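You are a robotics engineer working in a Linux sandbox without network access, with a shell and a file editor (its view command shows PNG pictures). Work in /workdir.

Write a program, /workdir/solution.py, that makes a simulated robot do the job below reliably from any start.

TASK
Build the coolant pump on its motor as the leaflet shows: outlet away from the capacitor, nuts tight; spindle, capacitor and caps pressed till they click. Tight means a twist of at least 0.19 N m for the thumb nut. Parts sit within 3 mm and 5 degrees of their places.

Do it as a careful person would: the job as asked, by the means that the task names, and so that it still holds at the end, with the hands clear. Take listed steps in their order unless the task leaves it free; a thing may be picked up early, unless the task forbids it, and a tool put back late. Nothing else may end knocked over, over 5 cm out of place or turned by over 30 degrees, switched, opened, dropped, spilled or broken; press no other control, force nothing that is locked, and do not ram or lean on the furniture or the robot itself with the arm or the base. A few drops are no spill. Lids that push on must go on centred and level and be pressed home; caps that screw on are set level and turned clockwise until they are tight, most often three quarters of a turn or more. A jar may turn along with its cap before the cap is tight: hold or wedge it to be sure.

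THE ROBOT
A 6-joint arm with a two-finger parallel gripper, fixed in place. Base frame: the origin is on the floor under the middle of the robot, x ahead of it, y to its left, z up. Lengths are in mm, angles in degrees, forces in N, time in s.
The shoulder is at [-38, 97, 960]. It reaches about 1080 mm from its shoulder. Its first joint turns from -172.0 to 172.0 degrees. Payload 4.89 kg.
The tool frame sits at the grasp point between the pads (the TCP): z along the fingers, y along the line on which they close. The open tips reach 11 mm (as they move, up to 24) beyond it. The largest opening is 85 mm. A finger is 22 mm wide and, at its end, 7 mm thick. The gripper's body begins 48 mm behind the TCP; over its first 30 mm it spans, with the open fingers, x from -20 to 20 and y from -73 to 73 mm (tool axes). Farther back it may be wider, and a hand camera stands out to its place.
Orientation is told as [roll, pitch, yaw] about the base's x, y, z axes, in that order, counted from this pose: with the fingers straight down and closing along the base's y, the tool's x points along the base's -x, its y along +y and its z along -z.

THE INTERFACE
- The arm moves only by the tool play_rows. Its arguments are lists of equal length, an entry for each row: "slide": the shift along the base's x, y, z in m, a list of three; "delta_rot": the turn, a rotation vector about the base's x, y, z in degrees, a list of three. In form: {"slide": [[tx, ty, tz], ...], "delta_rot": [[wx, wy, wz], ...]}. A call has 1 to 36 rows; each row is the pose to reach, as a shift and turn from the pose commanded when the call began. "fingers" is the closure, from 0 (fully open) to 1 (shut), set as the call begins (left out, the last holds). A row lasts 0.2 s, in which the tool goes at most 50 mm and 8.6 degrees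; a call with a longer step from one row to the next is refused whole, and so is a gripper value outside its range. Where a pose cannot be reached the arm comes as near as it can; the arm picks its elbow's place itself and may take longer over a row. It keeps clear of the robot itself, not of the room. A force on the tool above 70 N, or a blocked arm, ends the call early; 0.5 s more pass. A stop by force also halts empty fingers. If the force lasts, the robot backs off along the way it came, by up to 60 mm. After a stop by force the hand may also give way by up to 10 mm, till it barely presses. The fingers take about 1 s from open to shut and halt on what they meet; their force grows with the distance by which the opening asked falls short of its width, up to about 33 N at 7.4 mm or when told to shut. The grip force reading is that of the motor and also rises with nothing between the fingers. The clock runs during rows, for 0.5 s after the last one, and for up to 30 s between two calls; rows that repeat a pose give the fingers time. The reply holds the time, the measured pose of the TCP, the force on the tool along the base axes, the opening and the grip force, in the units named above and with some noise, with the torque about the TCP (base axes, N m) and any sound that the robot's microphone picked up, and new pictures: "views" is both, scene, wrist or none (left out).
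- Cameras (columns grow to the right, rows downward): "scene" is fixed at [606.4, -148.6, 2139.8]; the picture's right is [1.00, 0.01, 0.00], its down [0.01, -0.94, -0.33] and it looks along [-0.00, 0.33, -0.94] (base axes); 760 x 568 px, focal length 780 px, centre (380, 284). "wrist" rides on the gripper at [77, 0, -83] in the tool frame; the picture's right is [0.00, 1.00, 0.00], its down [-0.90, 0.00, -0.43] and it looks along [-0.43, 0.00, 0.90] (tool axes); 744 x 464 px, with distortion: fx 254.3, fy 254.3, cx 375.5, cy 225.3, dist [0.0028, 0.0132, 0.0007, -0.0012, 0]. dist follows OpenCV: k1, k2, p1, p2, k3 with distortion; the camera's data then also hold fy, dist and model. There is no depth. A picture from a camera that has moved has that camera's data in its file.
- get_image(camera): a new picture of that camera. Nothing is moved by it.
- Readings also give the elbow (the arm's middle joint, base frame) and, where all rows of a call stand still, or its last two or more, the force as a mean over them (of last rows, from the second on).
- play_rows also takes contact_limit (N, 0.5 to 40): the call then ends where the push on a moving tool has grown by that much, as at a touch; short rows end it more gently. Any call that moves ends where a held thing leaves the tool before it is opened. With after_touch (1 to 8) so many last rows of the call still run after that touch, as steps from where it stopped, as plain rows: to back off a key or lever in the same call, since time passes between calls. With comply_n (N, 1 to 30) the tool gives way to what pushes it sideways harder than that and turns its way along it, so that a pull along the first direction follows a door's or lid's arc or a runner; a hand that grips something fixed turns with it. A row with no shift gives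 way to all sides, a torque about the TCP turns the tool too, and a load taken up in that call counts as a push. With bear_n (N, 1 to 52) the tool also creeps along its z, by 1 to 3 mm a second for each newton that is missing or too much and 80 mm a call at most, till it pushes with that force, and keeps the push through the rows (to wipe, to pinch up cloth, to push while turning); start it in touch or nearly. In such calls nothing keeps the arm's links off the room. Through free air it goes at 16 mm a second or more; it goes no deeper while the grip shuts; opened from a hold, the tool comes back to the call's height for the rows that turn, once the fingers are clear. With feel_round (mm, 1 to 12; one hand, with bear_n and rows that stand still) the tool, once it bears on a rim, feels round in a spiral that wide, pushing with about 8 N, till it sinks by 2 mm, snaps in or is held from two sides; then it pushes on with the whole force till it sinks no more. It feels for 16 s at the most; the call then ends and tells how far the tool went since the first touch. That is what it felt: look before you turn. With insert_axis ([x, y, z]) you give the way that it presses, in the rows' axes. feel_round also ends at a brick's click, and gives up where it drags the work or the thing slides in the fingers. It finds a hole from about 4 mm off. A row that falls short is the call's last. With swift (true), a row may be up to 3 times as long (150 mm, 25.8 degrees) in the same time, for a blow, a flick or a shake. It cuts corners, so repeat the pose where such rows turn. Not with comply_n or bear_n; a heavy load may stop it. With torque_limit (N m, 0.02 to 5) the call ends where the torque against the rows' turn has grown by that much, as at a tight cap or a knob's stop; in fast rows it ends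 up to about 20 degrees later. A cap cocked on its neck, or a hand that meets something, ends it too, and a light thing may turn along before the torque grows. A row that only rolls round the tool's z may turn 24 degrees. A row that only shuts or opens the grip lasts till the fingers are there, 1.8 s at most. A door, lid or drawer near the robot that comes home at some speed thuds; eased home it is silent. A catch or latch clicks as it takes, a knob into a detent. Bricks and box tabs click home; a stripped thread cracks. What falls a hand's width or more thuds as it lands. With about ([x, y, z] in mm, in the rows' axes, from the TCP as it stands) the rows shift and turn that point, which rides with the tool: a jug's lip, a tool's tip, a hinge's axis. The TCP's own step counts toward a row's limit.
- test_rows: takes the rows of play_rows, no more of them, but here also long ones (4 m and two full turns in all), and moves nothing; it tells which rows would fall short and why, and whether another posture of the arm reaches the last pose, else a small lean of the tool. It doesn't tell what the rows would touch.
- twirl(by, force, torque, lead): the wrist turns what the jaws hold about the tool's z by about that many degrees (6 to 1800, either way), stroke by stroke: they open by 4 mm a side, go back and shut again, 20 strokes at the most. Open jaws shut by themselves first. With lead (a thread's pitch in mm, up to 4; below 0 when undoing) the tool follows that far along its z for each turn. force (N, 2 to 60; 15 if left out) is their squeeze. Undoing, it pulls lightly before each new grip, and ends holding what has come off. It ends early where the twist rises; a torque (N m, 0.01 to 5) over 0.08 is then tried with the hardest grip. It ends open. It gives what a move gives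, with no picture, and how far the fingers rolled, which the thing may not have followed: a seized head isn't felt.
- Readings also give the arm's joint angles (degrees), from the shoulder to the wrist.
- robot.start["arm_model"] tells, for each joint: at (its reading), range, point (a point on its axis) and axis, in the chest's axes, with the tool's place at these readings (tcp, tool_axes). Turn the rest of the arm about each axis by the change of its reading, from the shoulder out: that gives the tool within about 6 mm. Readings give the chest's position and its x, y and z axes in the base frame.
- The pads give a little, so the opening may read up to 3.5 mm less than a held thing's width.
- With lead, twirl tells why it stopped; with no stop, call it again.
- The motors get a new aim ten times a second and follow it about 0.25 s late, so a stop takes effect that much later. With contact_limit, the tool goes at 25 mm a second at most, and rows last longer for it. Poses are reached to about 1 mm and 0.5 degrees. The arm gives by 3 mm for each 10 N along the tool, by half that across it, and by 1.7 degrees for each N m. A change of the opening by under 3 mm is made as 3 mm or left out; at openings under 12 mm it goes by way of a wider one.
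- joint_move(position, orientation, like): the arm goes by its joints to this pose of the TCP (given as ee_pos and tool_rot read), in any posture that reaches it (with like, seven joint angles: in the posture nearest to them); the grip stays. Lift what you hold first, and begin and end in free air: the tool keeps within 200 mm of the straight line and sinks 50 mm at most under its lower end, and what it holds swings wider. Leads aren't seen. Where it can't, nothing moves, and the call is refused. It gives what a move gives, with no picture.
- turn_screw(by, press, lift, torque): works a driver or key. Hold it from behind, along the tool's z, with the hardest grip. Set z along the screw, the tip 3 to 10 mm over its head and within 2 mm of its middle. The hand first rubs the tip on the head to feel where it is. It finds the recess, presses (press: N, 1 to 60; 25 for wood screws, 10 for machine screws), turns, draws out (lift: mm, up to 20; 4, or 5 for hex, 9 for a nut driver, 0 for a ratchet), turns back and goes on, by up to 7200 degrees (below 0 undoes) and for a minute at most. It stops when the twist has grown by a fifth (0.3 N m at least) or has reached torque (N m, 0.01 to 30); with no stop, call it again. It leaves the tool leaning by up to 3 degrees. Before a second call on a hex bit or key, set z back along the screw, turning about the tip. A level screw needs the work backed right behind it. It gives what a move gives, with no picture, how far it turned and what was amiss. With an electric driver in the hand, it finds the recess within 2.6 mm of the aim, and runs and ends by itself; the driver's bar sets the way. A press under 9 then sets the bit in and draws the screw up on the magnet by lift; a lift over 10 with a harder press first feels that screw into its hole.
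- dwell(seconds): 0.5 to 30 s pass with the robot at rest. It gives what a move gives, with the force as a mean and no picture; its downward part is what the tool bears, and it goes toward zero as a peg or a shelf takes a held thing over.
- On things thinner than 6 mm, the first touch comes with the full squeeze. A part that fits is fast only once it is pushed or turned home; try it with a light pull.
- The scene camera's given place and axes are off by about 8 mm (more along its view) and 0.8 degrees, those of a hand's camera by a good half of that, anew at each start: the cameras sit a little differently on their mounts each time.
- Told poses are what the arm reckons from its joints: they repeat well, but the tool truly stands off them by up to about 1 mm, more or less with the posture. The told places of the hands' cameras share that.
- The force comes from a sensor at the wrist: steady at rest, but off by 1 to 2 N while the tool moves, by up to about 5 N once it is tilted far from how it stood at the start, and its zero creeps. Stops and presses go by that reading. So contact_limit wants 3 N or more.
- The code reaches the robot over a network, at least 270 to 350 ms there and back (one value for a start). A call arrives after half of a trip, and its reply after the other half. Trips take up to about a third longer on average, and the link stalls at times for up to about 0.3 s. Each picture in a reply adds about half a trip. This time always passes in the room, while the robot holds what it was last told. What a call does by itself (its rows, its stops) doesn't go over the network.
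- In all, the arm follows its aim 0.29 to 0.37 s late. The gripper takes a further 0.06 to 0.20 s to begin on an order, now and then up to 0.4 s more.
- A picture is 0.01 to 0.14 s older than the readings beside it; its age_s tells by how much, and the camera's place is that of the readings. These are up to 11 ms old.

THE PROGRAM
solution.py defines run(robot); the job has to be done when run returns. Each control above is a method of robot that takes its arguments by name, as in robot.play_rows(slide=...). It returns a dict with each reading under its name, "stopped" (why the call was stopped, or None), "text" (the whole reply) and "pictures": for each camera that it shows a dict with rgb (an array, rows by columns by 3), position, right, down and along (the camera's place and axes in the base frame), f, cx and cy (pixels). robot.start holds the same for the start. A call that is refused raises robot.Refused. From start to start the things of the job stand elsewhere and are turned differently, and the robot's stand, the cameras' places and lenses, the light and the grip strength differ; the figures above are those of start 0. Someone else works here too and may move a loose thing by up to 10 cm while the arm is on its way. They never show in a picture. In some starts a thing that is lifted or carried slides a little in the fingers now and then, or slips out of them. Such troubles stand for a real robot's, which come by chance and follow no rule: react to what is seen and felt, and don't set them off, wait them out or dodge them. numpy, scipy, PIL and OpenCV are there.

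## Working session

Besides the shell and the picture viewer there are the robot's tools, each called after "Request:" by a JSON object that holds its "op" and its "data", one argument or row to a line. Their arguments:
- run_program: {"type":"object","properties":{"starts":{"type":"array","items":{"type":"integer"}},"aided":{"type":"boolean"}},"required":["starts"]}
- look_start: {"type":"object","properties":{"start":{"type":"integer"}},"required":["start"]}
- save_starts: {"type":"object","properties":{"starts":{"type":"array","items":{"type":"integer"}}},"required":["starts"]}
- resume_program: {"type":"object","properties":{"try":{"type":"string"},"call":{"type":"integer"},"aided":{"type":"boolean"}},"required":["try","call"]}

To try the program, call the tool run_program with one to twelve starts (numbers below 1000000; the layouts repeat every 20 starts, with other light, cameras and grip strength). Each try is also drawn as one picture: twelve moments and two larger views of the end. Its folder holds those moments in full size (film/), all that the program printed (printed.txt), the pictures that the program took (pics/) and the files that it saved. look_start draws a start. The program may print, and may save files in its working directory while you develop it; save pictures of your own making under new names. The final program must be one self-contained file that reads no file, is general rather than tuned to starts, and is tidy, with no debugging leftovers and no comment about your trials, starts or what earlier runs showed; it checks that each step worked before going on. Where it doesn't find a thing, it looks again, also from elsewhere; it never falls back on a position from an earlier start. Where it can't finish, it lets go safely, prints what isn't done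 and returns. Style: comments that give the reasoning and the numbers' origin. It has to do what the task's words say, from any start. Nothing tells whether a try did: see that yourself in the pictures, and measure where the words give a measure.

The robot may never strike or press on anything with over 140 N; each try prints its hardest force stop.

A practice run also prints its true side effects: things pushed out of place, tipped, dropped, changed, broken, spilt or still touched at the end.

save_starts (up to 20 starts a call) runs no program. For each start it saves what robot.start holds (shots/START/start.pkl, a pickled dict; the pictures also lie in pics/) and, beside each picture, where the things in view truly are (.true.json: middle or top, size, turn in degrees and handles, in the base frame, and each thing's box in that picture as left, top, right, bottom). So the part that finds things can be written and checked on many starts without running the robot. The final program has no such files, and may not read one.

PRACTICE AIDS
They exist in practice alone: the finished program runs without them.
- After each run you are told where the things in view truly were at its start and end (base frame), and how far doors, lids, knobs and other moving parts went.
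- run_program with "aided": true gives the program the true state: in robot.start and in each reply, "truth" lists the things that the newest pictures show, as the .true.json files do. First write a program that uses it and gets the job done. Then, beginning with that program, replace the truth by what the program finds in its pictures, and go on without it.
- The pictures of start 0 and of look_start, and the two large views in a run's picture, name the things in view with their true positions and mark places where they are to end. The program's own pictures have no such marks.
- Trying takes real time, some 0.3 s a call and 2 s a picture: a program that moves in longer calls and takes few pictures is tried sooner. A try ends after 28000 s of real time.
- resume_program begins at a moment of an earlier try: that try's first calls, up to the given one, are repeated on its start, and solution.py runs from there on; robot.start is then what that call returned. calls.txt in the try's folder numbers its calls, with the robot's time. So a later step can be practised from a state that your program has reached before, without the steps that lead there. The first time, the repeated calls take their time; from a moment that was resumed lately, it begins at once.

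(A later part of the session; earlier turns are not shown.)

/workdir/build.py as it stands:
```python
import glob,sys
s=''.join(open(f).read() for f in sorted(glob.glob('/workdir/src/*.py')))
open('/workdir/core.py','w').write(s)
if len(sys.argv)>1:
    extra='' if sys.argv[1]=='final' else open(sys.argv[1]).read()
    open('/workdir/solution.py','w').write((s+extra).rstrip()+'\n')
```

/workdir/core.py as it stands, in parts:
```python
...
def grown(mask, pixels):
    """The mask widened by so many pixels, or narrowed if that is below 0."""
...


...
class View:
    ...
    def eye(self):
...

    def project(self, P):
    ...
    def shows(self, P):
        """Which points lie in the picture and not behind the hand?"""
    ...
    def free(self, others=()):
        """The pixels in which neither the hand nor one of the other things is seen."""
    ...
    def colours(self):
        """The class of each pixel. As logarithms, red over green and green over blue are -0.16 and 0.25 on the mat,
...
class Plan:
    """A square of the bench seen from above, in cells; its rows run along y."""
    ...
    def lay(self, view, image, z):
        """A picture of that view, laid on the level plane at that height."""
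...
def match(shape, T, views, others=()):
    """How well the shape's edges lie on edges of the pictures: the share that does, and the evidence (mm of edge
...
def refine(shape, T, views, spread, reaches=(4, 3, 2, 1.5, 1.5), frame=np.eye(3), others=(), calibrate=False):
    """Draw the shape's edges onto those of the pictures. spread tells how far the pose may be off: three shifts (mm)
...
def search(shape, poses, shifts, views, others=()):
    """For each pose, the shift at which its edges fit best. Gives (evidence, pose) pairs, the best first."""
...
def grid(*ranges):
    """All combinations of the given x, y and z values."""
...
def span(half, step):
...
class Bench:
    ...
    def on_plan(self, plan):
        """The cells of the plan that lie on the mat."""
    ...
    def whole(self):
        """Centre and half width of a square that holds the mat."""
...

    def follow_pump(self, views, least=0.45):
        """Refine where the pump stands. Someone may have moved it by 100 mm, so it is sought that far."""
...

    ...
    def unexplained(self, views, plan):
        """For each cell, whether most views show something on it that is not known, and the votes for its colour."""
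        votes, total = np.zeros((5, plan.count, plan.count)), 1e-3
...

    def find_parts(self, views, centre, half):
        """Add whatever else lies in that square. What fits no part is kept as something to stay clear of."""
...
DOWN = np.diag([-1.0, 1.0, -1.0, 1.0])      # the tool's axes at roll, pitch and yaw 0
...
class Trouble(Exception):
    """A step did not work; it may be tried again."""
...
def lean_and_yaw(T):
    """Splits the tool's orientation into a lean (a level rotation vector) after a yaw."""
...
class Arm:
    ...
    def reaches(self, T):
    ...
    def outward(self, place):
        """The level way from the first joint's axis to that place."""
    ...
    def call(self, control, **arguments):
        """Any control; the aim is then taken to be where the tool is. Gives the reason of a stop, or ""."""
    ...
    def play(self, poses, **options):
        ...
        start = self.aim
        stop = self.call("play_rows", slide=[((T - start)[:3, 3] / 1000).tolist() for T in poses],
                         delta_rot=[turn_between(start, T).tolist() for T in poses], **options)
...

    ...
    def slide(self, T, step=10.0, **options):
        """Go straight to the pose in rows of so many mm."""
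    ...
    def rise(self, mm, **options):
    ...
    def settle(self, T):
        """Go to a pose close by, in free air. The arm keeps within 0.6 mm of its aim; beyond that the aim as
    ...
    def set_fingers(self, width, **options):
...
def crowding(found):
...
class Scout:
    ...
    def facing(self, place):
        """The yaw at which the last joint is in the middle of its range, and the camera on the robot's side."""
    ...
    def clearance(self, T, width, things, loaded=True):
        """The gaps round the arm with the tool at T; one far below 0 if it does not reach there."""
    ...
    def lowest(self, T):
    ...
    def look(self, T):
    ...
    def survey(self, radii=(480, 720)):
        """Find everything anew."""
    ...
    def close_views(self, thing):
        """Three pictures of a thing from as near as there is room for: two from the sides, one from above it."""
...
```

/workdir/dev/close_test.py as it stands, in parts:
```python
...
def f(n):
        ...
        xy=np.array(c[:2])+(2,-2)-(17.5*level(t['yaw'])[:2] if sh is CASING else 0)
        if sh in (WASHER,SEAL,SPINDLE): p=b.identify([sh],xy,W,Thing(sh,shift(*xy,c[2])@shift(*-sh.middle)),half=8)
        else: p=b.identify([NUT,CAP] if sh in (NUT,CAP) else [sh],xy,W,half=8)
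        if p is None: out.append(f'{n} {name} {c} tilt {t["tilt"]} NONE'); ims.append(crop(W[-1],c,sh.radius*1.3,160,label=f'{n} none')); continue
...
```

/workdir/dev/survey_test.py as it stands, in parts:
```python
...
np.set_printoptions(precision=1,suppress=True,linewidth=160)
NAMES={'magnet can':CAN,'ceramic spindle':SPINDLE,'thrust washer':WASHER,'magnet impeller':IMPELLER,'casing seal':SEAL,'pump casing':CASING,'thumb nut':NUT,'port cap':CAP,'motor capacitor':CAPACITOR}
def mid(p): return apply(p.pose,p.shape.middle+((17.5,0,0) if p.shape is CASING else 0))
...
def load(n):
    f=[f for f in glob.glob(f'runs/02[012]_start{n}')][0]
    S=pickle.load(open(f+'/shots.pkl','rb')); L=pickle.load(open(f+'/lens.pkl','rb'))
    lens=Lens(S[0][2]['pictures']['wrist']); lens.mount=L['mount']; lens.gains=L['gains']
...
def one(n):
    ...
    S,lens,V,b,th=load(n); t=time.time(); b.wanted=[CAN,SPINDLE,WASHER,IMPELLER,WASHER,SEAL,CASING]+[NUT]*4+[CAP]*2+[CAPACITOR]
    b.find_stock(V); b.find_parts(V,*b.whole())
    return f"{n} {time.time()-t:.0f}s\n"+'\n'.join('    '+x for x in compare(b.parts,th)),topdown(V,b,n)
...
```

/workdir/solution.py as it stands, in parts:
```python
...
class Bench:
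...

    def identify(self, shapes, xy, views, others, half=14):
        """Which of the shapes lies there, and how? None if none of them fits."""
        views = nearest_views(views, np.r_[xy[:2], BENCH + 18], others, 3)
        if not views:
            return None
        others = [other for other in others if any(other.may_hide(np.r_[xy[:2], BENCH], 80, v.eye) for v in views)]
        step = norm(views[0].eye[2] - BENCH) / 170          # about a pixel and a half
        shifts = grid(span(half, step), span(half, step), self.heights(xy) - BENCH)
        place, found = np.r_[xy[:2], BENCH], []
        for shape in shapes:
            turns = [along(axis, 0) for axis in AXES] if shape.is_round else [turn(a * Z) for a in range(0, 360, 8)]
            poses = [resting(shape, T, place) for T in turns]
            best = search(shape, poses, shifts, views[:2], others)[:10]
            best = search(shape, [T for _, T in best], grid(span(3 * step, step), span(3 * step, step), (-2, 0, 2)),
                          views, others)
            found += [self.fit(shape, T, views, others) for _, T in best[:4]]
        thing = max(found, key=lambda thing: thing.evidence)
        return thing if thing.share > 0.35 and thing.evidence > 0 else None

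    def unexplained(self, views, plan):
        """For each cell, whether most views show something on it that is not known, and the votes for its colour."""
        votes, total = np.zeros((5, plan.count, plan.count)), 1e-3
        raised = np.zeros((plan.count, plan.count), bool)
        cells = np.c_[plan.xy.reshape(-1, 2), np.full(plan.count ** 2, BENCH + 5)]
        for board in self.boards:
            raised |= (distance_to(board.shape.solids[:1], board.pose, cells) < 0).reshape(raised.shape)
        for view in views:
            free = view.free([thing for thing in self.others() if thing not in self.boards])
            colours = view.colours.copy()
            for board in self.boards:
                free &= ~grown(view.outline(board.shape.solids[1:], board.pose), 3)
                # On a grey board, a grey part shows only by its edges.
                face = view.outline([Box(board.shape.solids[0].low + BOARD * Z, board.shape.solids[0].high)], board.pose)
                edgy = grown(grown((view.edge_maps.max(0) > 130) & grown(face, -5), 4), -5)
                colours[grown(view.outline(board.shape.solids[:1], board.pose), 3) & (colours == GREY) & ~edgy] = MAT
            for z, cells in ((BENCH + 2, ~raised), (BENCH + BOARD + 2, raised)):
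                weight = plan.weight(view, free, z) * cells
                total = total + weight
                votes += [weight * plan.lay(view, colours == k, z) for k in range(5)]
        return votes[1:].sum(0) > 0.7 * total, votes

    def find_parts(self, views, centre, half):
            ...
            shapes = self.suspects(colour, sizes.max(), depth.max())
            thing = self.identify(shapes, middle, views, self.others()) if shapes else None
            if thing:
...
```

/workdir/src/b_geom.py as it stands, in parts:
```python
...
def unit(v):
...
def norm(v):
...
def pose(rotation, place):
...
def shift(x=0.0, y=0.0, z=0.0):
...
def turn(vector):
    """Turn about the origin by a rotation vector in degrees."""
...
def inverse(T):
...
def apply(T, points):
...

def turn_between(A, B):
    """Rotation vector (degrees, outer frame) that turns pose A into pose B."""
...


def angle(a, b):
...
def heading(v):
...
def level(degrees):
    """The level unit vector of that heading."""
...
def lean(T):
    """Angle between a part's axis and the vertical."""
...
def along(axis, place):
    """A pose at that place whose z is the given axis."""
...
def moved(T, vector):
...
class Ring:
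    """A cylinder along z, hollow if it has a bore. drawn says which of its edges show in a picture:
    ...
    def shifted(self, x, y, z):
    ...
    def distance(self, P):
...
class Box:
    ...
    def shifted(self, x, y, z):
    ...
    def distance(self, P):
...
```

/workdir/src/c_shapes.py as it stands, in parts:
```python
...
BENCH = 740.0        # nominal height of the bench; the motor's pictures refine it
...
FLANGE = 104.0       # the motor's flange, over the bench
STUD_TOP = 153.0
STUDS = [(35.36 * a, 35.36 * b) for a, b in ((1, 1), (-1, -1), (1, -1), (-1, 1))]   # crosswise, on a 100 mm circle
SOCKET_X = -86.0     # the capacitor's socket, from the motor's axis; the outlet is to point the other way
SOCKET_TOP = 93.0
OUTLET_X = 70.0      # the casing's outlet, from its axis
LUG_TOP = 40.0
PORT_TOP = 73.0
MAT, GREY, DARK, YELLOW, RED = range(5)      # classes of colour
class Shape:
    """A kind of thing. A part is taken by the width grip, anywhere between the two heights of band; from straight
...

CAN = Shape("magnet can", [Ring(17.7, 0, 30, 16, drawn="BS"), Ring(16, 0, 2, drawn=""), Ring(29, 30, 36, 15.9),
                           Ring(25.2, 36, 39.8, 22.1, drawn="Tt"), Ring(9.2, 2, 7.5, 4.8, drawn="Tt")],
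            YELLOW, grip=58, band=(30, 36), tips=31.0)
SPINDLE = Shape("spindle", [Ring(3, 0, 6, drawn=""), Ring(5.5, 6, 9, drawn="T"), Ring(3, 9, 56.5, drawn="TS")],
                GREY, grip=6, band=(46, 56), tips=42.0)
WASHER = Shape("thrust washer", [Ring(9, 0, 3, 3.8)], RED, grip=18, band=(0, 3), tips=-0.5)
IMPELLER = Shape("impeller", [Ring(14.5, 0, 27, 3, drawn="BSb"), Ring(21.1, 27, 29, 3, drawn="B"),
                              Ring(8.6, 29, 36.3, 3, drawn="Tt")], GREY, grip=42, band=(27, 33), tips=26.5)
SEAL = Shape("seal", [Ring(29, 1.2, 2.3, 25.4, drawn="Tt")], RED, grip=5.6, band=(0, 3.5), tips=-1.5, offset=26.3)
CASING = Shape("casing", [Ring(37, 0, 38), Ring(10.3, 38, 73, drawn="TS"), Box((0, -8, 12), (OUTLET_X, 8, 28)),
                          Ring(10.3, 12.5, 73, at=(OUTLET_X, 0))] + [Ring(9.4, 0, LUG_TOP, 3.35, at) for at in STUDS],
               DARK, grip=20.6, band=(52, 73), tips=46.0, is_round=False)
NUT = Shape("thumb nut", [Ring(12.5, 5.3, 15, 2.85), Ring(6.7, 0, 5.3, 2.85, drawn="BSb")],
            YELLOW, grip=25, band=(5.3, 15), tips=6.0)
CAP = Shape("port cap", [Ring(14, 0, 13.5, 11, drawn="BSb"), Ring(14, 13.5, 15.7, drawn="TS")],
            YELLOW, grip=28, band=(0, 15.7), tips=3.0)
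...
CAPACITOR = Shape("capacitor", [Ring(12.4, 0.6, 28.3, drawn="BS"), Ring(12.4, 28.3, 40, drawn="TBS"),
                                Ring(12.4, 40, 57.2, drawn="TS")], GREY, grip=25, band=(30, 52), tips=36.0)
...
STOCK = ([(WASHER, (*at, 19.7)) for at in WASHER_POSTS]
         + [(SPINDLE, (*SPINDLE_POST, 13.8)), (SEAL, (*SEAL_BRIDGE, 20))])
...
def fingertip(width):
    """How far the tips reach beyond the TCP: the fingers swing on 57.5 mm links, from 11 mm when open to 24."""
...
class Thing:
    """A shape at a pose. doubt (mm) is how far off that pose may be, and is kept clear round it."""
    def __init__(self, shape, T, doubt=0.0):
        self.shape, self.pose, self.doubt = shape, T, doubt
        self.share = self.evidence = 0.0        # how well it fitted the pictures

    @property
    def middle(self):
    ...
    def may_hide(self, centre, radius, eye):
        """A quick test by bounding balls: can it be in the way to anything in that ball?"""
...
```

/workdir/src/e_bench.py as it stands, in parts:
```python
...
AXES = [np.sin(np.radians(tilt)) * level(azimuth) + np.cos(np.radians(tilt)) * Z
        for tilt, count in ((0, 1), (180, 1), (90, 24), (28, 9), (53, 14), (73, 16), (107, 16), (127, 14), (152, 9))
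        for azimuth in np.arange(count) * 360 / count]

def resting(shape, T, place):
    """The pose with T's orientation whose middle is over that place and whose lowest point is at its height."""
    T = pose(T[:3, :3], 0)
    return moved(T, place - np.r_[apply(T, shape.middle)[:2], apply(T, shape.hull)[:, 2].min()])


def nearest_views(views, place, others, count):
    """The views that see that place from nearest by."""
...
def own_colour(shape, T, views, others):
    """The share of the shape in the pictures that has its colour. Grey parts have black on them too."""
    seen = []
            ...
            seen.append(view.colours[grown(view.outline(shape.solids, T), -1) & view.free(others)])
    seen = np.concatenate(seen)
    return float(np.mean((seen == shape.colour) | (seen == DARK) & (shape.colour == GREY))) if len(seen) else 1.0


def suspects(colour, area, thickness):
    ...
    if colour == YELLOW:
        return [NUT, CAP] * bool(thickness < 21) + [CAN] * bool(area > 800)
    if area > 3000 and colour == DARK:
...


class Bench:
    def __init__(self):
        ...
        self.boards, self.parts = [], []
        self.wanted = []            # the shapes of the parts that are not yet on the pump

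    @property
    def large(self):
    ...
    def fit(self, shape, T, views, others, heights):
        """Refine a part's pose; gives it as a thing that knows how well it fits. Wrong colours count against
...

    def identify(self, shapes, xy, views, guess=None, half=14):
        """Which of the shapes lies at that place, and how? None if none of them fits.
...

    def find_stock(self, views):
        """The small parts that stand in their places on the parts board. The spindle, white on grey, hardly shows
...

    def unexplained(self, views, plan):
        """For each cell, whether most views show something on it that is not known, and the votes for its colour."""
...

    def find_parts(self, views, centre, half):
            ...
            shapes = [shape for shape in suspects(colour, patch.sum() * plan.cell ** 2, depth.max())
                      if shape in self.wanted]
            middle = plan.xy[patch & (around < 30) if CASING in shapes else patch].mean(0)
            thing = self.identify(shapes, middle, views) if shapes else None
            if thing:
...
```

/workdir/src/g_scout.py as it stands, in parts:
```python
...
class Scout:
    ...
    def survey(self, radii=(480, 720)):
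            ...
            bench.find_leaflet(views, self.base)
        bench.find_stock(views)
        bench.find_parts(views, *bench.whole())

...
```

View /workdir/start0/pics/000_scene.png

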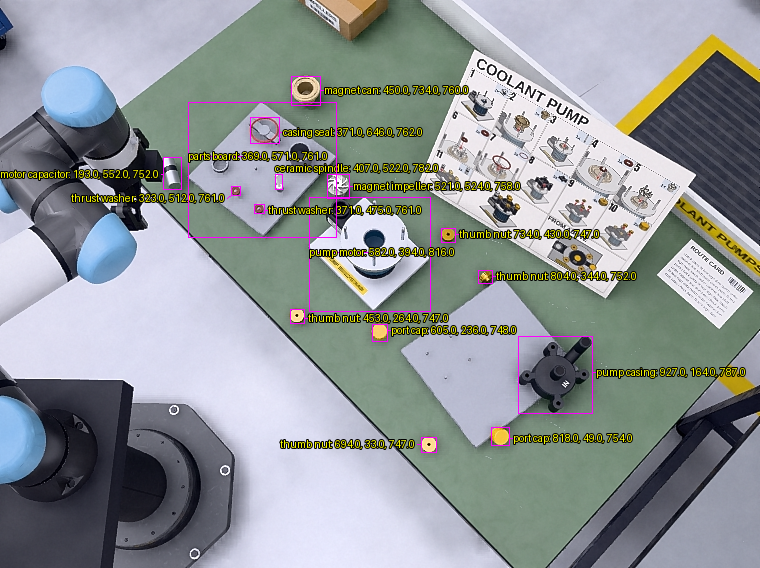

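```bash
cd /workdir; python3 - <<'E'
import re
p='src/e_bench.py'; s=open(p).read()
s=s.replace('''    seen = np.concatenate(seen)
    return float(np.mean((seen == shape.colour) | (seen == DARK) & (shape.colour == GREY))) if len(seen) else 1.0
''','''    seen = np.concatenate(seen)
    return float(np.mean(np.isin(seen, LOOKS[shape.colour]))) if len(seen) else 1.0
''')
s=s.replace('''    """The share of the shape in the pictures that has its colour. Grey parts have black on them too."""''','''    """The share of the shape in the pictures that has its colour."""''')
s=s.replace('''

def resting(''','''# The classes in which a colour may show: grey parts have black on them, and bright light turns the red ones orange.
LOOKS = {GREY: (GREY, DARK), DARK: (DARK,), YELLOW: (YELLOW,), RED: (RED, YELLOW)}


def resting(''',1)
s=s.replace('''        return [NUT, CAP] * bool(thickness < 21) + [CAN] * bool(area > 800)''','''        return [NUT, CAP] * bool(thickness < 21) + [CAN] * bool(area > 800) + [WASHER] * bool(area < 350)''')
s=s.replace('''        self.wanted = []            # the shapes of the parts that are not yet on the pump
''','''        self.wanted = []            # the shapes of the parts that are not yet on the pump
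        self.stock = list(STOCK)    # the places on the parts board that have not been emptied
''')
a=s.index("    def identify("); b=s.index("    def unexplained(")
s=s[:a]+'''    def identify(self, shapes, xy, views, others, half=14):
        """Which of the shapes lies at that place, and how? None if none of them fits."""
        place = np.r_[xy[:2], BENCH]
        views = nearest_views(views, place + 18 * Z, others, 3)
        if not views or not shapes:
            return None
        others = [other for other in others if any(other.may_hide(place, 90, view.eye) for view in views)]
        step = (views[0].eye[2] - BENCH) / 170          # about a pixel and a half
        heights, found = self.heights(xy), []
        wide, narrow = (grid(span(h, step), span(h, step), zs) for h, zs in ((half, heights - BENCH),
                                                                            (3 * step, (-2, 0, 2))))
        for shape in shapes:
            turns = [along(axis, 0) for axis in AXES] if shape.is_round else [turn(a * Z) for a in range(0, 360, 6)]
            poses = [T for _, T in search(shape, [resting(shape, T, place) for T in turns], wide, views[:2], others)]
            if not shape.is_round:
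                # The casing's four lugs look alike, and it leans by up to 10 degrees on the edge of a board.
                leans = [0 * Z] + [9 * level(a) for a in range(0, 360, 45)]
                poses = [T @ shift(z=35) @ turn(quarter * Z) @ turn(w) @ shift(z=-35)
                         for T in poses[:2] for quarter in (0, 90, 180, 270) for w in leans]
            best = search(shape, poses[:12 if shape.is_round else None], narrow, views, others)
            fits = [self.fit(shape, T, views, others, heights) for _, T in best[:5]]
            if not shape.is_round:
                T = max(fits, key=lambda thing: thing.evidence).pose
                fits += [self.fit(shape, T @ turn(quarter * Z), views, others, heights) for quarter in (90, 180, 270)]
            found += fits
        thing = max(found, key=lambda thing: thing.evidence)
        return thing if thing.evidence > 0 else None

    def add_stock(self):
        """The small parts hardly show from afar, so they are taken to be in their places on the parts board
        until a close look says otherwise."""
        for shape, place in self.stock if self.kit else ():
            self.parts.append(Thing(shape, self.kit.pose @ shift(*place), 2.0))
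            self.parts[-1].stock = shape, place

    def confirm_stock(self, part, views):
        """Is the part in its place? It stands upright at a known height there, so only x and y are sought."""
        shape, others = part.shape, self.others(part)
        _, T = search(shape, [part.pose], grid(span(6, 0.7), span(6, 0.7), (0,)), views, others)[0]
        part.pose, part.doubt = refine(shape, T, views, (1, 1, 0, 0, 0, 0), (2, 1.5, 1.5), others=others), 1.0
        part.share, part.evidence = match(shape, part.pose, views, others)
        return part.share > 0.25 and own_colour(shape, part.pose, views, ()) > 0.4

'''+s[b:]
s=s.replace('''                      if shape in self.wanted]
''','''                      if self.wanted.count(shape) > sum(part.stock[0] is shape for part in self.parts if part.stock)]
''')
s=s.replace("thing = self.identify(shapes, middle, views) if shapes else None","thing = self.identify(shapes, middle, views, self.others())")
open(p,'w').write(s)
p='src/c_shapes.py'; s=open(p).read()
s=s.replace('''        self.share = self.evidence = 0.0        # how well it fitted the pictures
''','''        self.share = self.evidence = 0.0        # how well it fitted the pictures
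        self.stock = None                       # its entry in STOCK, if it stands there
''')
open(p,'w').write(s)
p='src/g_scout.py'; s=open(p).read()
s=s.replace("bench.find_stock(views)","bench.add_stock()")
open(p,'w').write(s)
p='dev/survey_test.py'; s=open(p).read()
s=s.replace("b.find_stock(V)","b.add_stock()")
open(p,'w').write(s)
p='dev/close_test.py'; s=open(p).read()
s=s.replace("if sh in (WASHER,SEAL,SPINDLE): p=b.identify([sh],xy,W,Thing(sh,shift(*xy,c[2])@shift(*-sh.middle)),half=8)","""if sh in (WASHER,SEAL,SPINDLE):
            b.add_stock(); p=min(b.parts,key=lambda p:norm(p.middle-c)); p0=p.middle; ok=b.confirm_stock(p,W); out.append(f'{name:13} {n:2} tilt   0 lean   0.0 STOCK {ok} moved {p.middle-p0} col {own_colour(sh,p.pose,W,()):.2f}'); b.parts=[]""")
s=s.replace("else [sh],xy,W,half=8)","else [sh],xy,W,b.others(),half=8)")
open(p,'w').write(s)
E
python3 build.py; time python3 -m dev.close_test | cut -c1-150
```

```text
Traceback (most recent call last):
  File "/workdir/dev/close_test.py", line 26, in <module>
    k=sorted(range(len(O)),key=lambda i:O[i]); open('v/close.txt','w').write('\n'.join(O[i] for i in k)); pickle.dump([I[i] for i in k],open('v/close.pkl','wb'))
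                                                                                                                       ~^^^
IndexError: list index out of range

real	1m5.933s
user	2m5.969s
sys	0m3.123s
```

```bash
cd /workdir; sed -i "s/ pickle.dump(\[I\[i\] for i in k\],open('v\/close.pkl','wb'))//" dev/close_test.py; grep -E "^(casing|seal|spindle|thrust)|NONE|WRONG" v/close.txt | cut -c1-120
```

```text
casing         1 tilt  10 lean   9.5  d=[ 0.  -0.6 -0.1] low 740.4 sh 0.62 ev 984 col [ 1  2 96  0  0] 2.7s
casing         4 tilt   9 lean   9.3  d=[ 0.1 -0.4 -0.1] low 740.0 sh 0.67 ev 1290 col [ 0  0 98  0  0] 2.2s
casing         5 tilt   0 lean   0.0  d=[ 0.3  0.1 -1. ] low 749.5 sh 0.65 ev 1015 col [ 0  1 97  0  0] 2.2s
casing         8 tilt   8 lean   8.0  d=[-0.6  0.7 -0.5] low 739.7 sh 0.64 ev 1120 col [ 0  1 97  0  0] 2.0s
casing        10 tilt   0 lean   0.0  d=[ 0.   0.1 -0.4] low 750.1 sh 0.62 ev 885 col [ 0 21 77  0  0] 2.7s
casing        13 tilt   9 lean   8.6  d=[-0.3 -0.1 -0.4] low 740.5 sh 0.70 ev 1407 col [ 1  3 95  0  0] 2.2s
casing        14 tilt   0 lean   0.0  d=[-0.3 -0.4 -0.3] low 750.2 sh 0.67 ev 1226 col [ 0  1 98  0  0] 2.2s
seal           0 tilt   0 lean   0.0  d=[-0.5 -0.  -0.9] low 761.2 sh 0.75 ev 350 col [ 0 73  0  0 25] 0.2s
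seal           0 tilt   0 lean   0.0 STOCK True moved [ 0.1  0.6 -0. ] col 1.00
seal           1 tilt   0 lean   0.0  d=[ 0.2 -0.2 -0.9] low 761.2 sh 0.77 ev 373 col [ 0 69  3  0 25] 0.2s
seal           1 tilt   0 lean   0.0 STOCK True moved [ 0.5  1.1 -0. ] col 1.00
seal           5 tilt   0 lean   0.0  d=[-0.4  0.  -0.9] low 761.2 sh 0.69 ev 289 col [ 0 69  4  0 25] 0.2s
seal           5 tilt   0 lean   0.0 STOCK True moved [ 0.6  1.5 -0. ] col 1.00
seal           8 tilt   0 lean   0.0  d=[-0.5 -0.2 -0.9] low 761.2 sh 0.70 ev 301 col [ 0 67  6  0 26] 0.2s
seal           8 tilt   0 lean   0.0 STOCK True moved [ 0.9  1.1 -0. ] col 1.00
seal           9 tilt   0 lean   0.0  d=[-0.6 -0.6 -0.9] low 761.2 sh 0.69 ev 296 col [ 0 73  0  0 26] 0.2s
seal           9 tilt   0 lean   0.0 STOCK True moved [-0.1  0.4 -0. ] col 1.00
seal          10 tilt   0 lean   0.0  d=[-0.  -0.1 -0.9] low 761.2 sh 0.75 ev 360 col [ 0 74  0  0 24] 0.2s
seal          10 tilt   0 lean   0.0 STOCK True moved [ 0.2  1.  -0. ] col 1.00
seal          13 tilt   0 lean   0.0  d=[ 0.1  0.4 -0.9] low 761.2 sh 0.82 ev 423 col [ 0 65  8  0 25] 0.2s
seal          13 tilt   0 lean   0.0 STOCK True moved [ 0.5  0.3 -0. ] col 1.00
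spindle        4 tilt   0 lean   0.0  d=[ 0.5 -0.1  0.1] low 753.8 sh 0.54 ev 60 col [  0 100   0   0   0] 0.2s
spindle        4 tilt   0 lean   0.0 STOCK True moved [0.2 0.6 0. ] col 1.00
spindle        5 tilt   0 lean   0.0  d=[ 0.2 -0.8  0.1] low 753.8 sh 0.51 ev 50 col [  0 100   0   0   0] 0.2s
spindle        5 tilt   0 lean   0.0 STOCK True moved [-0.   1.4 -0. ] col 1.00
spindle        9 tilt   0 lean   0.0  d=[-0.4  0.4  0. ] low 753.8 sh 0.57 ev 73 col [  0 100   0   0   0] 0.2s
spindle        9 tilt   0 lean   0.0 STOCK True moved [-0.2  0.5 -0. ] col 1.00
spindle       10 tilt   0 lean   0.0  d=[-0.2  0.1  0.1] low 753.8 sh 0.41 ev 3 col [  0 100   0   0   0] 0.2s
spindle       10 tilt   0 lean   0.0 STOCK True moved [0.  0.9 0. ] col 1.00
spindle       11 tilt   0 lean   0.0  d=[ 0.5 -0.   0.1] low 753.8 sh 0.59 ev 83 col [  0 100   0   0   0] 0.2s
spindle       11 tilt   0 lean   0.0 STOCK True moved [1.  1.3 0. ] col 1.00
spindle       13 tilt   0 lean   0.0  d=[0.5 0.3 0.1] low 753.8 sh 0.66 ev 115 col [  0 100   0   0   0] 0.2s
spindle       13 tilt   0 lean   0.0 STOCK True moved [ 0.2  0.2 -0. ] col 1.00
spindle       14 tilt   0 lean   0.0  d=[-0.   0.2  0.1] low 753.8 sh 0.60 ev 89 col [  0 100   0   0   0] 0.2s
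spindle       14 tilt   0 lean   0.0 STOCK True moved [0. 1. 0.] col 1.00
spindle       15 tilt   0 lean   0.0  d=[-0.7  0.4  0.1] low 753.8 sh 0.62 ev 95 col [  0 100   0   0   0] 0.3s
spindle       15 tilt   0 lean   0.0 STOCK True moved [-0.4  0.4 -0. ] col 1.00
thrust washer  0 tilt   0 lean   0.0  d=[-0.7  0.2  0.2] low 759.7 sh 0.73 ev 114 col [ 0  7  0  2 89] 0.2s
thrust washer  0 tilt   0 lean   0.0 STOCK True moved [-0.   0.9  0. ] col 1.00
thrust washer  1 tilt   0 lean   0.0  d=[-0.4 -0.6  0.2] low 759.7 sh 0.70 ev 102 col [ 0  6  0 38 54] 0.2s
thrust washer  1 tilt   0 lean   0.0 STOCK True moved [0.2 1.2 0. ] col 1.00
thrust washer  4 tilt   0 lean   0.0  d=[ 0.1 -0.4  0.2] low 759.7 sh 0.74 ev 116 col [ 0  6  0 28 64] 0.2s
thrust washer  4 tilt   0 lean   0.0 STOCK True moved [0.1 0.8 0. ] col 1.00
thrust washer  5 tilt   0 lean   0.0  d=[-0.1 -0.1  0.2] low 759.7 sh 0.74 ev 115 col [ 0  6  0 36 55] 0.2s
thrust washer  5 tilt   0 lean   0.0 STOCK True moved [ 0.2  1.7 -0. ] col 1.00
thrust washer  7 tilt   0 lean   0.0  d=[0.1 0.4 0.2] low 759.7 sh 0.71 ev 105 col [ 0  5  1 53 39] 0.2s
thrust washer  7 tilt   0 lean   0.0 STOCK True moved [1.  2.7 0. ] col 1.00
thrust washer  8 tilt   0 lean   0.0  d=[0.3 0.5 0.2] low 759.7 sh 0.76 ev 122 col [ 0  6  1 25 67] 0.2s
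thrust washer  8 tilt   0 lean   0.0 STOCK True moved [ 0.1  1.4 -0. ] col 1.00
thrust washer  9 tilt   0 lean   0.0  d=[-0.1 -0.4  0.2] low 759.7 sh 0.68 ev 95 col [ 0  7  0 26 65] 0.2s
thrust washer  9 tilt   0 lean   0.0 STOCK True moved [-0.3  0.5 -0. ] col 1.00
thrust washer 11 tilt   0 lean   0.0  d=[0.5 1.2 0.2] low 759.7 sh 0.72 ev 110 col [ 0  6  0 31 60] 0.2s
thrust washer 11 tilt   0 lean   0.0 STOCK True moved [0.8 1.8 0. ] col 1.00
thrust washer 13 tilt   0 lean   0.0  d=[0.5 0.4 0.2] low 759.7 sh 0.76 ev 122 col [ 0  6  0 42 50] 0.2s
thrust washer 13 tilt   0 lean   0.0 STOCK True moved [0.  0.5 0. ] col 1.00
thrust washer 15 tilt   0 lean   0.0  d=[-0.2 -0.4  0.2] low 759.7 sh 0.83 ev 146 col [ 0  6  1  1 90] 0.2s
thrust washer 15 tilt   0 lean   0.0 STOCK True moved [-0.3  0.4  0. ] col 1.00
thrust washer 16 tilt   0 lean   0.0  d=[-0.7  0.9  0.2] low 759.7 sh 0.78 ev 132 col [ 0  6  2 23 68] 0.2s
thrust washer 16 tilt   0 lean   0.0 STOCK True moved [-0.   1.7  0. ] col 1.00
thrust washer 17 tilt   0 lean   0.0  d=[-0.3  0.   0.2] low 759.7 sh 0.72 ev 108 col [ 0  6  0 42 50] 0.2s
thrust washer 17 tilt   0 lean   0.0 STOCK True moved [0.9 1.9 0. ] col 1.00
thrust washer 19 tilt   0 lean   0.0  d=[-0.4  0.8  0.2] low 759.7 sh 0.76 ev 124 col [ 0  6  1 24 67] 0.2s
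thrust washer 19 tilt   0 lean   0.0 STOCK True moved [1.  1.6 0. ] col 1.00
```

```bash
cd /workdir; cat > src/h_handler.py <<'E'
# ---------------------------------------------------------------------------
# Finding a part, picking it up and setting it down
# ---------------------------------------------------------------------------

# How far the tool may tilt about the line on which it closes before the hand meets the bench: with the camera
# underneath, and with the camera on top. Between the two, a part can be turned by a right angle in one move.
TILTS = (-41.0, 59.0)
TIGHT = -1.2        # the least gap round a grip; a known thing's doubt of 1 mm may be used up, as the hand feels its way


def opening(shape):
    """Room for 7 mm of error on either side; inside the seal, the post leaves room for half of that."""
    return shape.grip + (7.4 if shape is SEAL else 14.0)


def tilt_of(T):
    return float(np.degrees(np.arctan2(T[2, 0], -T[2, 2])))


def way_out(T):
    """The steepest way up that runs along the pads."""
    return unit(Z - T[2, 1] * T[:3, 1])


def straight_grip(part):
    """The tool's pose in the part's frame, coming along its axis. Only on a post can the tips go under its foot."""
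    shape = part.shape
    tips = shape.tips if part.stock else max(shape.tips, 0.7)
    return shift(0, shape.offset, tips + fingertip(shape.grip)) @ DOWN


def slanted_grip(shape, slant, rests):
    """The same for a tool that leans against the part's axis, and how deep the band then lies in the pads. The
    pads' corners stay 1.2 mm over the part's lowest point in each of the orientations in which it is to rest."""
    frame = shift(0, shape.offset, np.mean(shape.band)) @ turn(slant * Y)
    tips = grid(span(9, 0.5), (0,), np.arange(-12, 2, 0.5))
    band = apply(turn(-slant * Y), np.outer(np.linspace(*shape.band, 7) - np.mean(shape.band), Z)) - tips[:, None]
    depth = np.minimum(11 - np.abs(band[..., 0]), band[..., 2]).clip(-1, 5).mean(1)
    corners = tips[:, None] + grid((-11, 11), np.array((-1, 1)) * (opening(shape) / 2 + 7), (0,))
    for R in rests:
        depth[apply(R @ frame, corners)[..., 2].min(1) < apply(R, shape.hull)[:, 2].min() + 1.2] = -np.inf
    return frame @ shift(*tips[depth.argmax()]) @ shift(z=fingertip(shape.grip)) @ DOWN, depth.max()


class Handler(Scout):
    def __init__(self, robot):
        super().__init__(robot)
        self.missed = []        # tool poses at which a grip has failed

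    def inspect(self, part):
        """Look closely at a part, and put what is there in its stead. Gives that, or None."""
        bench, views = self.bench, self.close_views(part)
        if part.stock and bench.confirm_stock(part, views):
            return part
        bench.parts.remove(part)
        alike = [shape for shape in dict.fromkeys(bench.wanted) if part.shape.colour in LOOKS[shape.colour]]
        found = bench.identify(alike, part.middle, views, bench.others())
        bench.parts += [found] if found else []
        # This also finds neighbours that have come since the survey, and a part that was moved a little way.
        bench.find_parts(views, part.middle, 70 if found else 130)
        return found

    def find(self, shape, lead=None):
        """A loose part of that shape, as seen from close by. lead is the thing to try first."""
        bench = self.bench
        for attempt, radii in enumerate((None, (480, 720), (420, 600, 800))):
            if attempt == 2:
                bench.stock = [entry for entry in bench.stock if entry[0] is not shape]
            if radii:
                self.survey(radii)
            seen = []
            for _ in range(8):
                # What was taken for that shape comes first; then whatever else has its colour.
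                likely = [part for part in bench.parts if part not in seen and (
                    part.shape is shape or radii and not part.stock and part.shape.colour in LOOKS[shape.colour])]
                if not likely:
                    break
                part = self.inspect(min(likely, key=lambda part: (
                    part is not lead, part.shape is not shape, part.evidence < 2 * part.shape.radius,
                    norm(part.middle - bench.pump.middle))))
                if part and part.shape is shape:
                    return part
                seen.append(part)
        raise Trouble(f"no {shape.name} is to be seen")

    def grips(self, part, slants, goals):
        """The grips that leave room, as (cost, grip, tilt), the best first. At that tilt of the tool, the part
        leans by one of the goals; for a goal of None it is not set down."""
        things, found = self.bench.others(part), []
        level_spin = heading(apply(inverse(pose(part.pose[:3, :3], 0)), Z))
        for spin, slant, goal in itertools.product(level_spin + np.arange(0, 360, 15), slants, goals):
            spun = turn(spin * Z)
            T = part.pose @ spun @ turn(slant * Y) @ DOWN
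            tilts = [tilt_of(T)] + ([] if goal is None else [slant + goal * np.sign(tilt_of(T) - slant + 1e-6)])
            if abs(T[2, 1]) > 0.28 or min(tilts) < TILTS[0] or max(tilts) > TILTS[1]:
                continue
            if goal is None and slant == 0:
                grip, depth = straight_grip(part), 5.0
            else:
                grip, depth = slanted_grip(part.shape, slant,
                                           [part.pose @ spun] + [turn((tilt - slant) * Y) for tilt in tilts[1:]])
            T = part.pose @ spun @ grip
            room = self.clearance(T, opening(part.shape), things) if depth > 0 else np.array([-np.inf])
            if room.min() > TIGHT and self.arm.reaches(moved(T, 50 * way_out(T))):
                cost = (crowding(room) + (5 - depth) / 2 + 4 * abs(T[2, 1]) + (slant / 50) ** 2
                        + sum((tilt / TILTS[tilt > 0]) ** 4 for tilt in tilts) + (goal or 0) % 90 / 15
                        + abs(wrap(lean_and_yaw(T)[1] - self.facing(T[:3, 3]))) / 400
                        + 2 * sum(norm((T - M)[:3, 3]) < 12 and angle(T[:3, 0], M[:3, 0]) < 40 for M in self.missed))
                found.append((cost, spun @ grip, None if goal is None else tilts[1]))
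        return sorted(found, key=lambda entry: entry[0])

    def pick(self, part, grip):
        arm, bench, shape = self.arm, self.bench, part.shape
        T = part.pose @ grip
        up, width = way_out(T), opening(shape)
        arm.set_fingers(width)
        view = self.look(moved(T, 45 * up))
        share, evidence = match(shape, part.pose, [view], bench.others(part))
        if evidence > -np.inf and share < 0.45 * part.share:
            raise Trouble(f"the {shape.name} has been moved")
        self.missed.append(T)
        arm.settle(moved(T, 32 * up))
        if arm.slide(T, 3.0, contact_limit=4):
            if norm((arm.pose - T)[:3, 3]) > 2.5:
                raise Trouble(f"the fingers met something beside the {shape.name}")
            arm.slide(moved(arm.aim, 1.2 * up))
        arm.set_fingers(0)
        if part.stock:
            bench.stock.remove(part.stock)
            part.stock = None
        if not -4.5 < arm.width - shape.grip < 2.5:
            raise Trouble(f"the fingers did not close on the {shape.name}")
        # The pads centre the part between them and square it; along them it stays where it lay.
        error = inverse(arm.pose) @ T
        self.held = Thing(shape, shift(error[0, 3], 0, error[2, 3]) @ turn(turn_between(np.eye(4), error) * Y)
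                          @ inverse(grip))
        bench.parts.remove(part)
        arm.slide(moved(arm.aim, 45 * up), 5.0, views="wrist")
        self.check_hold(self.view())
        self.missed.pop()

    def check_hold(self, view):
        """See how the part sits in the fingers; it may have slid or turned along the pads."""
        held, view.held = self.held, None
        if self.arm.width < held.shape.grip - 4.5:
            raise Trouble(f"the {held.shape.name} is not in the fingers")
        axes = view.tool[:3, :3]
        T = refine(held.shape, view.tool @ held.pose, [view], (0.7, 0.2, 0.4, 0, 1, 1), (3, 2, 1.5, 1.5), axes)
        held.pose, (held.share, _) = inverse(view.tool) @ T, match(held.shape, T, [view])
        view.held = Thing(held.shape, T)

    def let_go(self, width, **last):
        """Open the fingers to that width and draw them away."""
        arm = self.arm
        arm.set_fingers(width)
        self.held = None
        arm.slide(moved(arm.aim, 45 * way_out(arm.aim)), 6.0, **last)

    def free_places(self, tilt):
        """Tool poses with that tilt at which the held part rests on a free spot of the mat, the best first."""
        bench, held, things = self.bench, self.held, self.bench.others()
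        plan = Plan(*bench.whole(), 20)
        spots = plan.xy[grown(bench.on_plan(plan), -3)]
        spots = np.c_[spots, np.full(len(spots), BENCH)]
        room = np.min([thing.distance(spots + 5 * Z) for thing in things], 0) - held.shape.radius
        # 580 mm out, the arm can tilt the tool every way.
        costs = (np.abs(np.linalg.norm(self.arm.outward(spots), axis=1) - 580) / 120 - np.minimum(room, 80) / 25
                 + np.linalg.norm(spots - self.arm.aim[:3, 3], axis=1) / 600 + 100 * (room < 12))
        found = []
        for _ in range(8):
            k = costs.argmin()
            for yaw in range(0, 360, 30):
                rest = resting(held.shape, turn(yaw * Z) @ turn(tilt * Y) @ DOWN @ held.pose, spots[k])
                T = rest @ inverse(held.pose)
                room = self.clearance(moved(T, 2 * Z), opening(held.shape), things, loaded=False)
                if costs[k] < 50 and room.min() > 0 and self.arm.reaches(moved(T, 70 * Z)):
                    found.append((costs[k] + 2 * crowding(room), T))
            costs[np.linalg.norm(spots - spots[k], axis=1) < 50] = np.inf
        return [T for _, T in sorted(found, key=lambda entry: entry[0])]

    def set_down(self, tilt):
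        """Set the held part on the mat with the tool at that tilt. Gives it as a thing."""
        arm, bench, shape = self.arm, self.bench, self.held.shape
        for _ in range(4):
            places = self.free_places(tilt)
            if not places:
                break
            view = self.look(moved(places[0], 70 * Z))
            spot = np.r_[apply(places[0] @ self.held.pose, shape.middle)[:2], BENCH]
            ground = spot + grid(*[span(shape.radius + 10, 2)] * 2, (0,))
            u, v = view.project(ground[view.shows(ground)]).round().astype(int).T
            if np.sum((view.colours[v, u] != MAT) & view.free()[v, u]) > 25:
                bench.parts.append(Thing(Shape("something", [Ring(shape.radius, 0, 40)]), shift(*spot)))
                continue
            self.check_hold(view)
            T = resting(shape, places[0] @ self.held.pose, spot) @ inverse(self.held.pose)
            if arm.slide(moved(T, 10 * Z), 5.0, contact_limit=5) or not arm.slide(moved(T, -6 * Z), 1.5, contact_limit=3):
                raise Trouble(f"the {shape.name} did not come to rest on the mat")
            part = Thing(shape, arm.pose @ self.held.pose, 3.0)
            arm.slide(moved(arm.aim, 0.5 * Z))
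            self.let_go(opening(shape))
            bench.parts.append(part)
            return part
        raise Trouble(f"there is no room to set the {shape.name} down")


E
cat > src/i_job.py <<'E'
# ---------------------------------------------------------------------------
# The job
# ---------------------------------------------------------------------------

class Step:
    """A part and its place on the pump. Heights are those of the part's foot over the bench: it enters at entry,
    is let go at release and is home at seat. A push fit is finished by the fingertips, opened by tips."""

    def __init__(self, shape, entry, seat, at=(0, 0), release=None, tips=None, clicks=False):
        self.shape, self.entry, self.seat, self.at, self.tips, self.clicks = shape, entry, seat, at, tips, clicks
        self.release = seat if release is None else release


SPINDLE_TOP = 134.3
# The leaflet's order. The first washer and the seal are let go where the fingers can follow no farther, and fall
# into place; a nut rests on the top of its stud.
STEPS = ([Step(CAN, FLANGE, 74.0),
          Step(SPINDLE, 83.4, 77.4, tips=0, clicks=True),
          Step(WASHER, SPINDLE_TOP, 86.5, release=116.5),
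          Step(IMPELLER, SPINDLE_TOP, 89.5, tips=9),
          Step(WASHER, SPINDLE_TOP, 125.8),
          Step(SEAL, SPINDLE_TOP, 110.0, release=128.0),
          Step(CASING, STUD_TOP, FLANGE)]
         + [Step(NUT, STUD_TOP, FLANGE + LUG_TOP, at, release=152.0) for at in STUDS]
         + [Step(CAP, FLANGE + PORT_TOP, 163.5, (x, 0), tips=0, clicks=True) for x in (0, OUTLET_X)]
         + [Step(CAPACITOR, SOCKET_TOP, 76.0, (SOCKET_X, 0), tips=0, clicks=True)])
STILL = dict(slide=[[0, 0, 0]] * 3, delta_rot=[[0, 0, 0]] * 3)


class Fitter(Handler):
    def place(self, step, height, spin=0.0):
        """The pose of the step's part at that height over its seat."""
        return self.bench.pump.pose @ shift(*step.at, height) @ turn(spin * Z)

    def best_spin(self, step, grip, width):
        """The turn of the part about its axis that leaves the hand the most room at the pump, as (cost, spin)."""
        found = [(np.inf, None)]
        for spin in range(0, 360, 15) if step.shape.is_round else (0,):
            low, high = (self.place(step, z, spin) @ grip for z in (step.release + 3, step.entry + 60))
            room = self.clearance(low, width, self.bench.others(), loaded=False)
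            if room.min() > 0 and self.arm.reaches(high):
                away = abs(wrap(lean_and_yaw(low)[1] - self.facing(low[:3, 3])))
                found.append((crowding(room) + away / 400, spin))
        return min(found, key=lambda entry: entry[0])

    def fetch(self, step):
        """Get the part into the hand so that it can be fitted. One that lies on its side, upside down or out of
        the arm's easy reach is first set down better, a right angle at a time."""
        shape, part = step.shape, None
        for _ in range(5):
            part = self.find(shape, part)
            # The two long parts can be fitted with a slanted grip.
            direct = self.grips(part, span(55, 5) if shape in (SPINDLE, CAPACITOR) else (0,), (None,))
            direct = [(cost + self.best_spin(step, grip, opening(shape))[0], grip) for cost, grip, _ in direct[:6]]
            if direct and min(cost for cost, _ in direct) < np.inf:
                return self.pick(part, min(direct, key=lambda entry: entry[0])[1])
            for goals in ((0, 12), (90, 100), (180,)):
                found = self.grips(part, span(180, 5), goals) if goals[0] < lean(part.pose) + 45 else []
                if found:
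                    break
            else:
                raise Trouble(f"there is no way to take hold of the {shape.name}")
            _, grip, tilt = found[0]
            self.pick(part, grip)
            part = self.set_down(tilt)
        raise Trouble(f"the {shape.name} could not be set upright")

    def hover(self, step, grip, width, height):
        """Bring the hand to where the part, held by grip(), is 10 mm above that height. The pump may be moved at
        any time, so it is found again from above everything and from there. Gives the part's spin."""
        bench = self.bench
        for _ in range(3):
            for high in (True, False):
                _, spin = self.best_spin(step, grip(), width)
                if spin is None:
                    raise Trouble("there is no room for the hand at the pump")
                T, before = self.place(step, height + 10, spin) @ grip(), bench.pump.pose
                view = self.look(moved(T, high * max(self.ceiling - self.lowest(T), 30) * Z))
                if self.held:
                    self.check_hold(view)
                bench.follow_pump([view])
            if norm((bench.pump.pose - before)[:3, 3]) < 3:
                return spin
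        raise Trouble("the pump does not stay in its place")

    def foot(self, part):
        """The height over the bench of a part that has that pose in the tool frame."""
        return (inverse(self.bench.pump.pose) @ self.arm.pose @ part)[2, 3]

    def insert(self, step):
        """Lower the held part into its place, as far as a grip can push it, and let go."""
        arm, held = self.arm, self.held
        spin = self.hover(step, lambda: inverse(held.pose), opening(step.shape), step.entry)
        arm.settle(self.place(step, step.entry + 5, spin) @ inverse(held.pose))
        touched = arm.slide(self.place(step, step.release - 1.5, spin) @ inverse(held.pose), 2.0, contact_limit=3)
        log('touch', touched, self.foot(held.pose), arm.force)
        if self.foot(held.pose) > step.release + 1.5:
            # The pads hold about 20 N along the part.
            arm.call("play_rows", **STILL, bear_n=16 if step.tips is not None else 9, feel_round=4, insert_axis=[0, 0, -1])
            log('felt', self.foot(held.pose), arm.force, arm.reply['stopped'], arm.clicks, arm.reply['text'][-300:])
            arm.slide(arm.aim)
        if self.foot(held.pose) > max(step.release + 2, step.entry - 3):
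            raise Trouble(f"the {step.shape.name} does not go in")
        if step.shape is NUT:
            self.tighten()
        self.let_go(max(arm.width, step.shape.grip + 6))

    def tighten(self):
        """The studs have a pitch of 1.25 mm, and a nut goes down by 8 mm, so six and a half turns are needed."""
        for _ in range(5):
            stop = self.arm.call("twirl", by=1440, torque=0.25, lead=1.25, force=20)
            log('twirl', stop, self.arm.reply['fingers rolled'], self.foot(self.held.pose))
            if stop:
                break

    def press(self, step):
        """Push the part home with the fingertips."""
        arm, shape = self.arm, step.shape
        grip = shift(z=shape.height + fingertip(step.tips)) @ DOWN
        arm.set_fingers(step.tips)
        spin = self.hover(step, lambda: grip, step.tips, step.entry)
        arm.slide(self.place(step, step.seat - 2, spin) @ grip, 2.0, contact_limit=4)
        log('press touch', self.foot(inverse(grip)))
        for force in (25, 50):
            clicks = arm.clicks
            arm.call("play_rows", **{k: v * 4 for k, v in STILL.items()}, bear_n=force)
            log('pressed', force, self.foot(inverse(grip)), arm.force, arm.reply['stopped'], arm.clicks)
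            if arm.clicks > clicks:
                break
        arm.rise(30)

    def mount(self, step):
        bench = self.bench
        bench.pump.shape = Shape("pump", bench.pump.shape.solids
                                 + [solid.shifted(*step.at, step.seat) for solid in step.shape.solids], is_round=False)
        bench.wanted.remove(step.shape)

    def do(self, step):
        clicks = self.arm.clicks
        self.fetch(step)
        self.insert(step)
        if step.tips is not None and (not step.clicks or self.arm.clicks == clicks):
            self.press(step)
        self.mount(step)


E
cat > dev/d_job.py <<'E'
import sys; sys.path.insert(0,'/workdir')
from dev.job import *
def run(robot): drive(robot,globals())
E
cat > dev/job.py <<'E'
"""dev driver: runs the steps, logs against the truth, pickles the state after each step (state_K.pkl)."""
from dev.rec import *
import glob,os,io,traceback,json
G={}
LOG=[]
def log(*a):
    s=' '.join(f'{x:.2f}' if isinstance(x,float) else str(x) for x in a)
    f=G.get('fitter'); pre=f"[{G['rec'].n} {f.arm.reply['t']:.0f}] " if f else ''
    open('log.txt','a').write(pre+s+'\n')
NAMES={'magnet can':'magnet can','spindle':'ceramic spindle','thrust washer':'thrust washer','impeller':'magnet impeller','seal':'casing seal','casing':'pump casing','thumb nut':'thumb nut','port cap':'port cap','capacitor':'motor capacitor'}
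def versus(g,shape,T):
    """estimate minus truth (aided only)"""
    tr=G['rec'].truth
    m=g['apply'](T,shape.middle+((17.5,0,0) if shape.name=='casing' else 0))
    c=[t for t in tr or [] if t['name']==NAMES.get(shape.name)]
    if not c: return f"at {m} lean {g['lean'](T):.0f}"
    t=min(c,key=lambda t:np.linalg.norm(m-t['centre']))
    return f"at {m} err {m-t['centre']} lean {g['lean'](T):.0f}/{t['tilt']}"
def save(g,f,k):
    class P(pickle.Pickler):
        def persistent_id(s,o):
            if type(o).__name__=='Shape':
                for n,v in g.items():
                    if v is o: return ('g',n)
                return ('new',o.name,[(type(x).__name__,x.__dict__) for x in o.solids],o.colour)
            if type(o).__name__=='Thing': return ('thing',id(o),o.__dict__)
    P(open(f'state_{k}.pkl','wb')).dump(dict(bench=f.bench.__dict__,mount=f.lens.mount,gains=f.lens.gains,k=k,n=G['rec'].n,t=f.arm.reply['t'],pos=f.arm.reply['ee_pos']))
def load(g,path):
    seen={}
    class U(pickle.Unpickler):
        def persistent_load(s,p):
            if p[0]=='g': return g[p[1]]
            if p[0]=='new':
                so=[]
                for n,d in p[2]: x=object.__new__(g[n]); x.__dict__.update(d); so.append(x)
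                return g['Shape'](p[1],so,p[3],is_round=False)
            if p[1] not in seen:
                x=g['Thing'](p[2]['shape'],p[2]['pose']); x.__dict__.update(p[2]); seen[p[1]]=x
            return seen[p[1]]
    return U(open(path,'rb')).load()
def instrument(g,f):
    def wrap(obj,name,after):
        fn=getattr(obj,name)
        def w(*a,**k):
            old=G['rec'].tag; G['rec'].tag=(old+'/'+name)[-60:]
            try: r=fn(*a,**k)
            except g['Trouble'] as e: log(name,'TROUBLE',e); raise
            finally: G['rec'].tag=old
            after(r,*a,**k); return r
        setattr(obj,name,w)
    wrap(f,'survey',lambda r,*a:log('survey',[(p.shape.name[:6],*p.middle[:2].round().astype(int).tolist()) for p in f.bench.parts]))
    wrap(f,'inspect',lambda r,p:log('inspect',p.shape.name,'->',r and f"{r.shape.name} {versus(g,r.shape,r.pose)} sh {r.share:.2f} ev {r.evidence:.0f}"))
    wrap(f,'pick',lambda r,p,gr:log('picked tilt',g['tilt_of'](p.pose@gr),'slant',g['tilt_of'](gr),'width',f.arm.width))
    wrap(f,'set_down',lambda r,t:log('set down tilt',t,versus(g,r.shape,r.pose)))
    fn=f.check_hold
    def ch(view):
        b=f.held.pose; m=f.held.shape.middle; fn(view); a=f.held.pose
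        log('hold d',g['apply'](a,m)-g['apply'](b,m),g['turn_between'](b,a),'sh',f.held.share,'w',f.arm.width,versus(g,f.held.shape,view.tool@a))
        G['holds'].append((G['rec'].n,f.held.shape.name,b,a))
    f.check_hold=ch; G['holds']=[]
    fp=f.bench.follow_pump
    def follow(*a,**k):
        b=f.bench.pump.pose; fp(*a,**k); p=f.bench.pump
        log('pump d',(p.pose-b)[:3,3],g['turn_between'](b,p.pose)[2],'sh',p.share)
    f.bench.follow_pump=follow
def begin(robot,g):
    rec=G['rec']=Rec(robot); f=G['fitter']=g['Fitter'](rec); k=0
    f.bench.wanted=[s.shape for s in g['STEPS']]
    if robot.start['t']>0:
        start=os.getcwd().split('start')[-1]
        for p in sorted(glob.glob(f'/workdir/runs/*_start{start}/state_*.pkl'),reverse=True):
            st=load(g,p)
            if abs(st['t']-robot.start['t'])<1e-3 and np.allclose(st['pos'],robot.start['ee_pos'],atol=.3): break
        else: raise Exception('no state for t=%s'%robot.start['t'])
        f.bench.__dict__.update({a:b for a,b in st['bench'].items() if not callable(b)}); f.lens.mount=st['mount']; f.lens.gains=st['gains']; k=st['k']; rec.n=st['n']
    return rec,f,k
def drive(robot,g,last=14):
    rec,f,k0=begin(robot,g); t=time.time(); k=k0
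    instrument(g,f); follow=f.bench.__dict__['follow_pump']
    def checkpoint(k):
        del f.bench.__dict__['follow_pump']; save(g,f,k); f.bench.follow_pump=follow; log('== state',k,'call',rec.n,'real',round(time.time()-t))
    try:
        if not f.bench.pump: f.survey(); checkpoint(0)
        for k in range(k0,last):
            rec.tag=str(k); f.do(g['STEPS'][k]); checkpoint(k+1)
        print('all done')
    except Exception as e:
        print('step',k,repr(e)); log(traceback.format_exc()[-900:])
    finally:
        print('t',f.arm.reply['t'],'real',round(time.time()-t),'in calls',round(rec.wall),'pics',len(rec.shots))
        rec.save(); pickle.dump(dict(mount=f.lens.mount,gains=f.lens.gains,holds=G['holds']),open('lens.pkl','wb'))
E
python3 build.py dev/d_job.py; python3 -c "import solution"; df -h /workdir | tail -1; du -sh runs
```

```text
/dev/vda        252G  3.2G   78G   4% /
1.6G	runs
```

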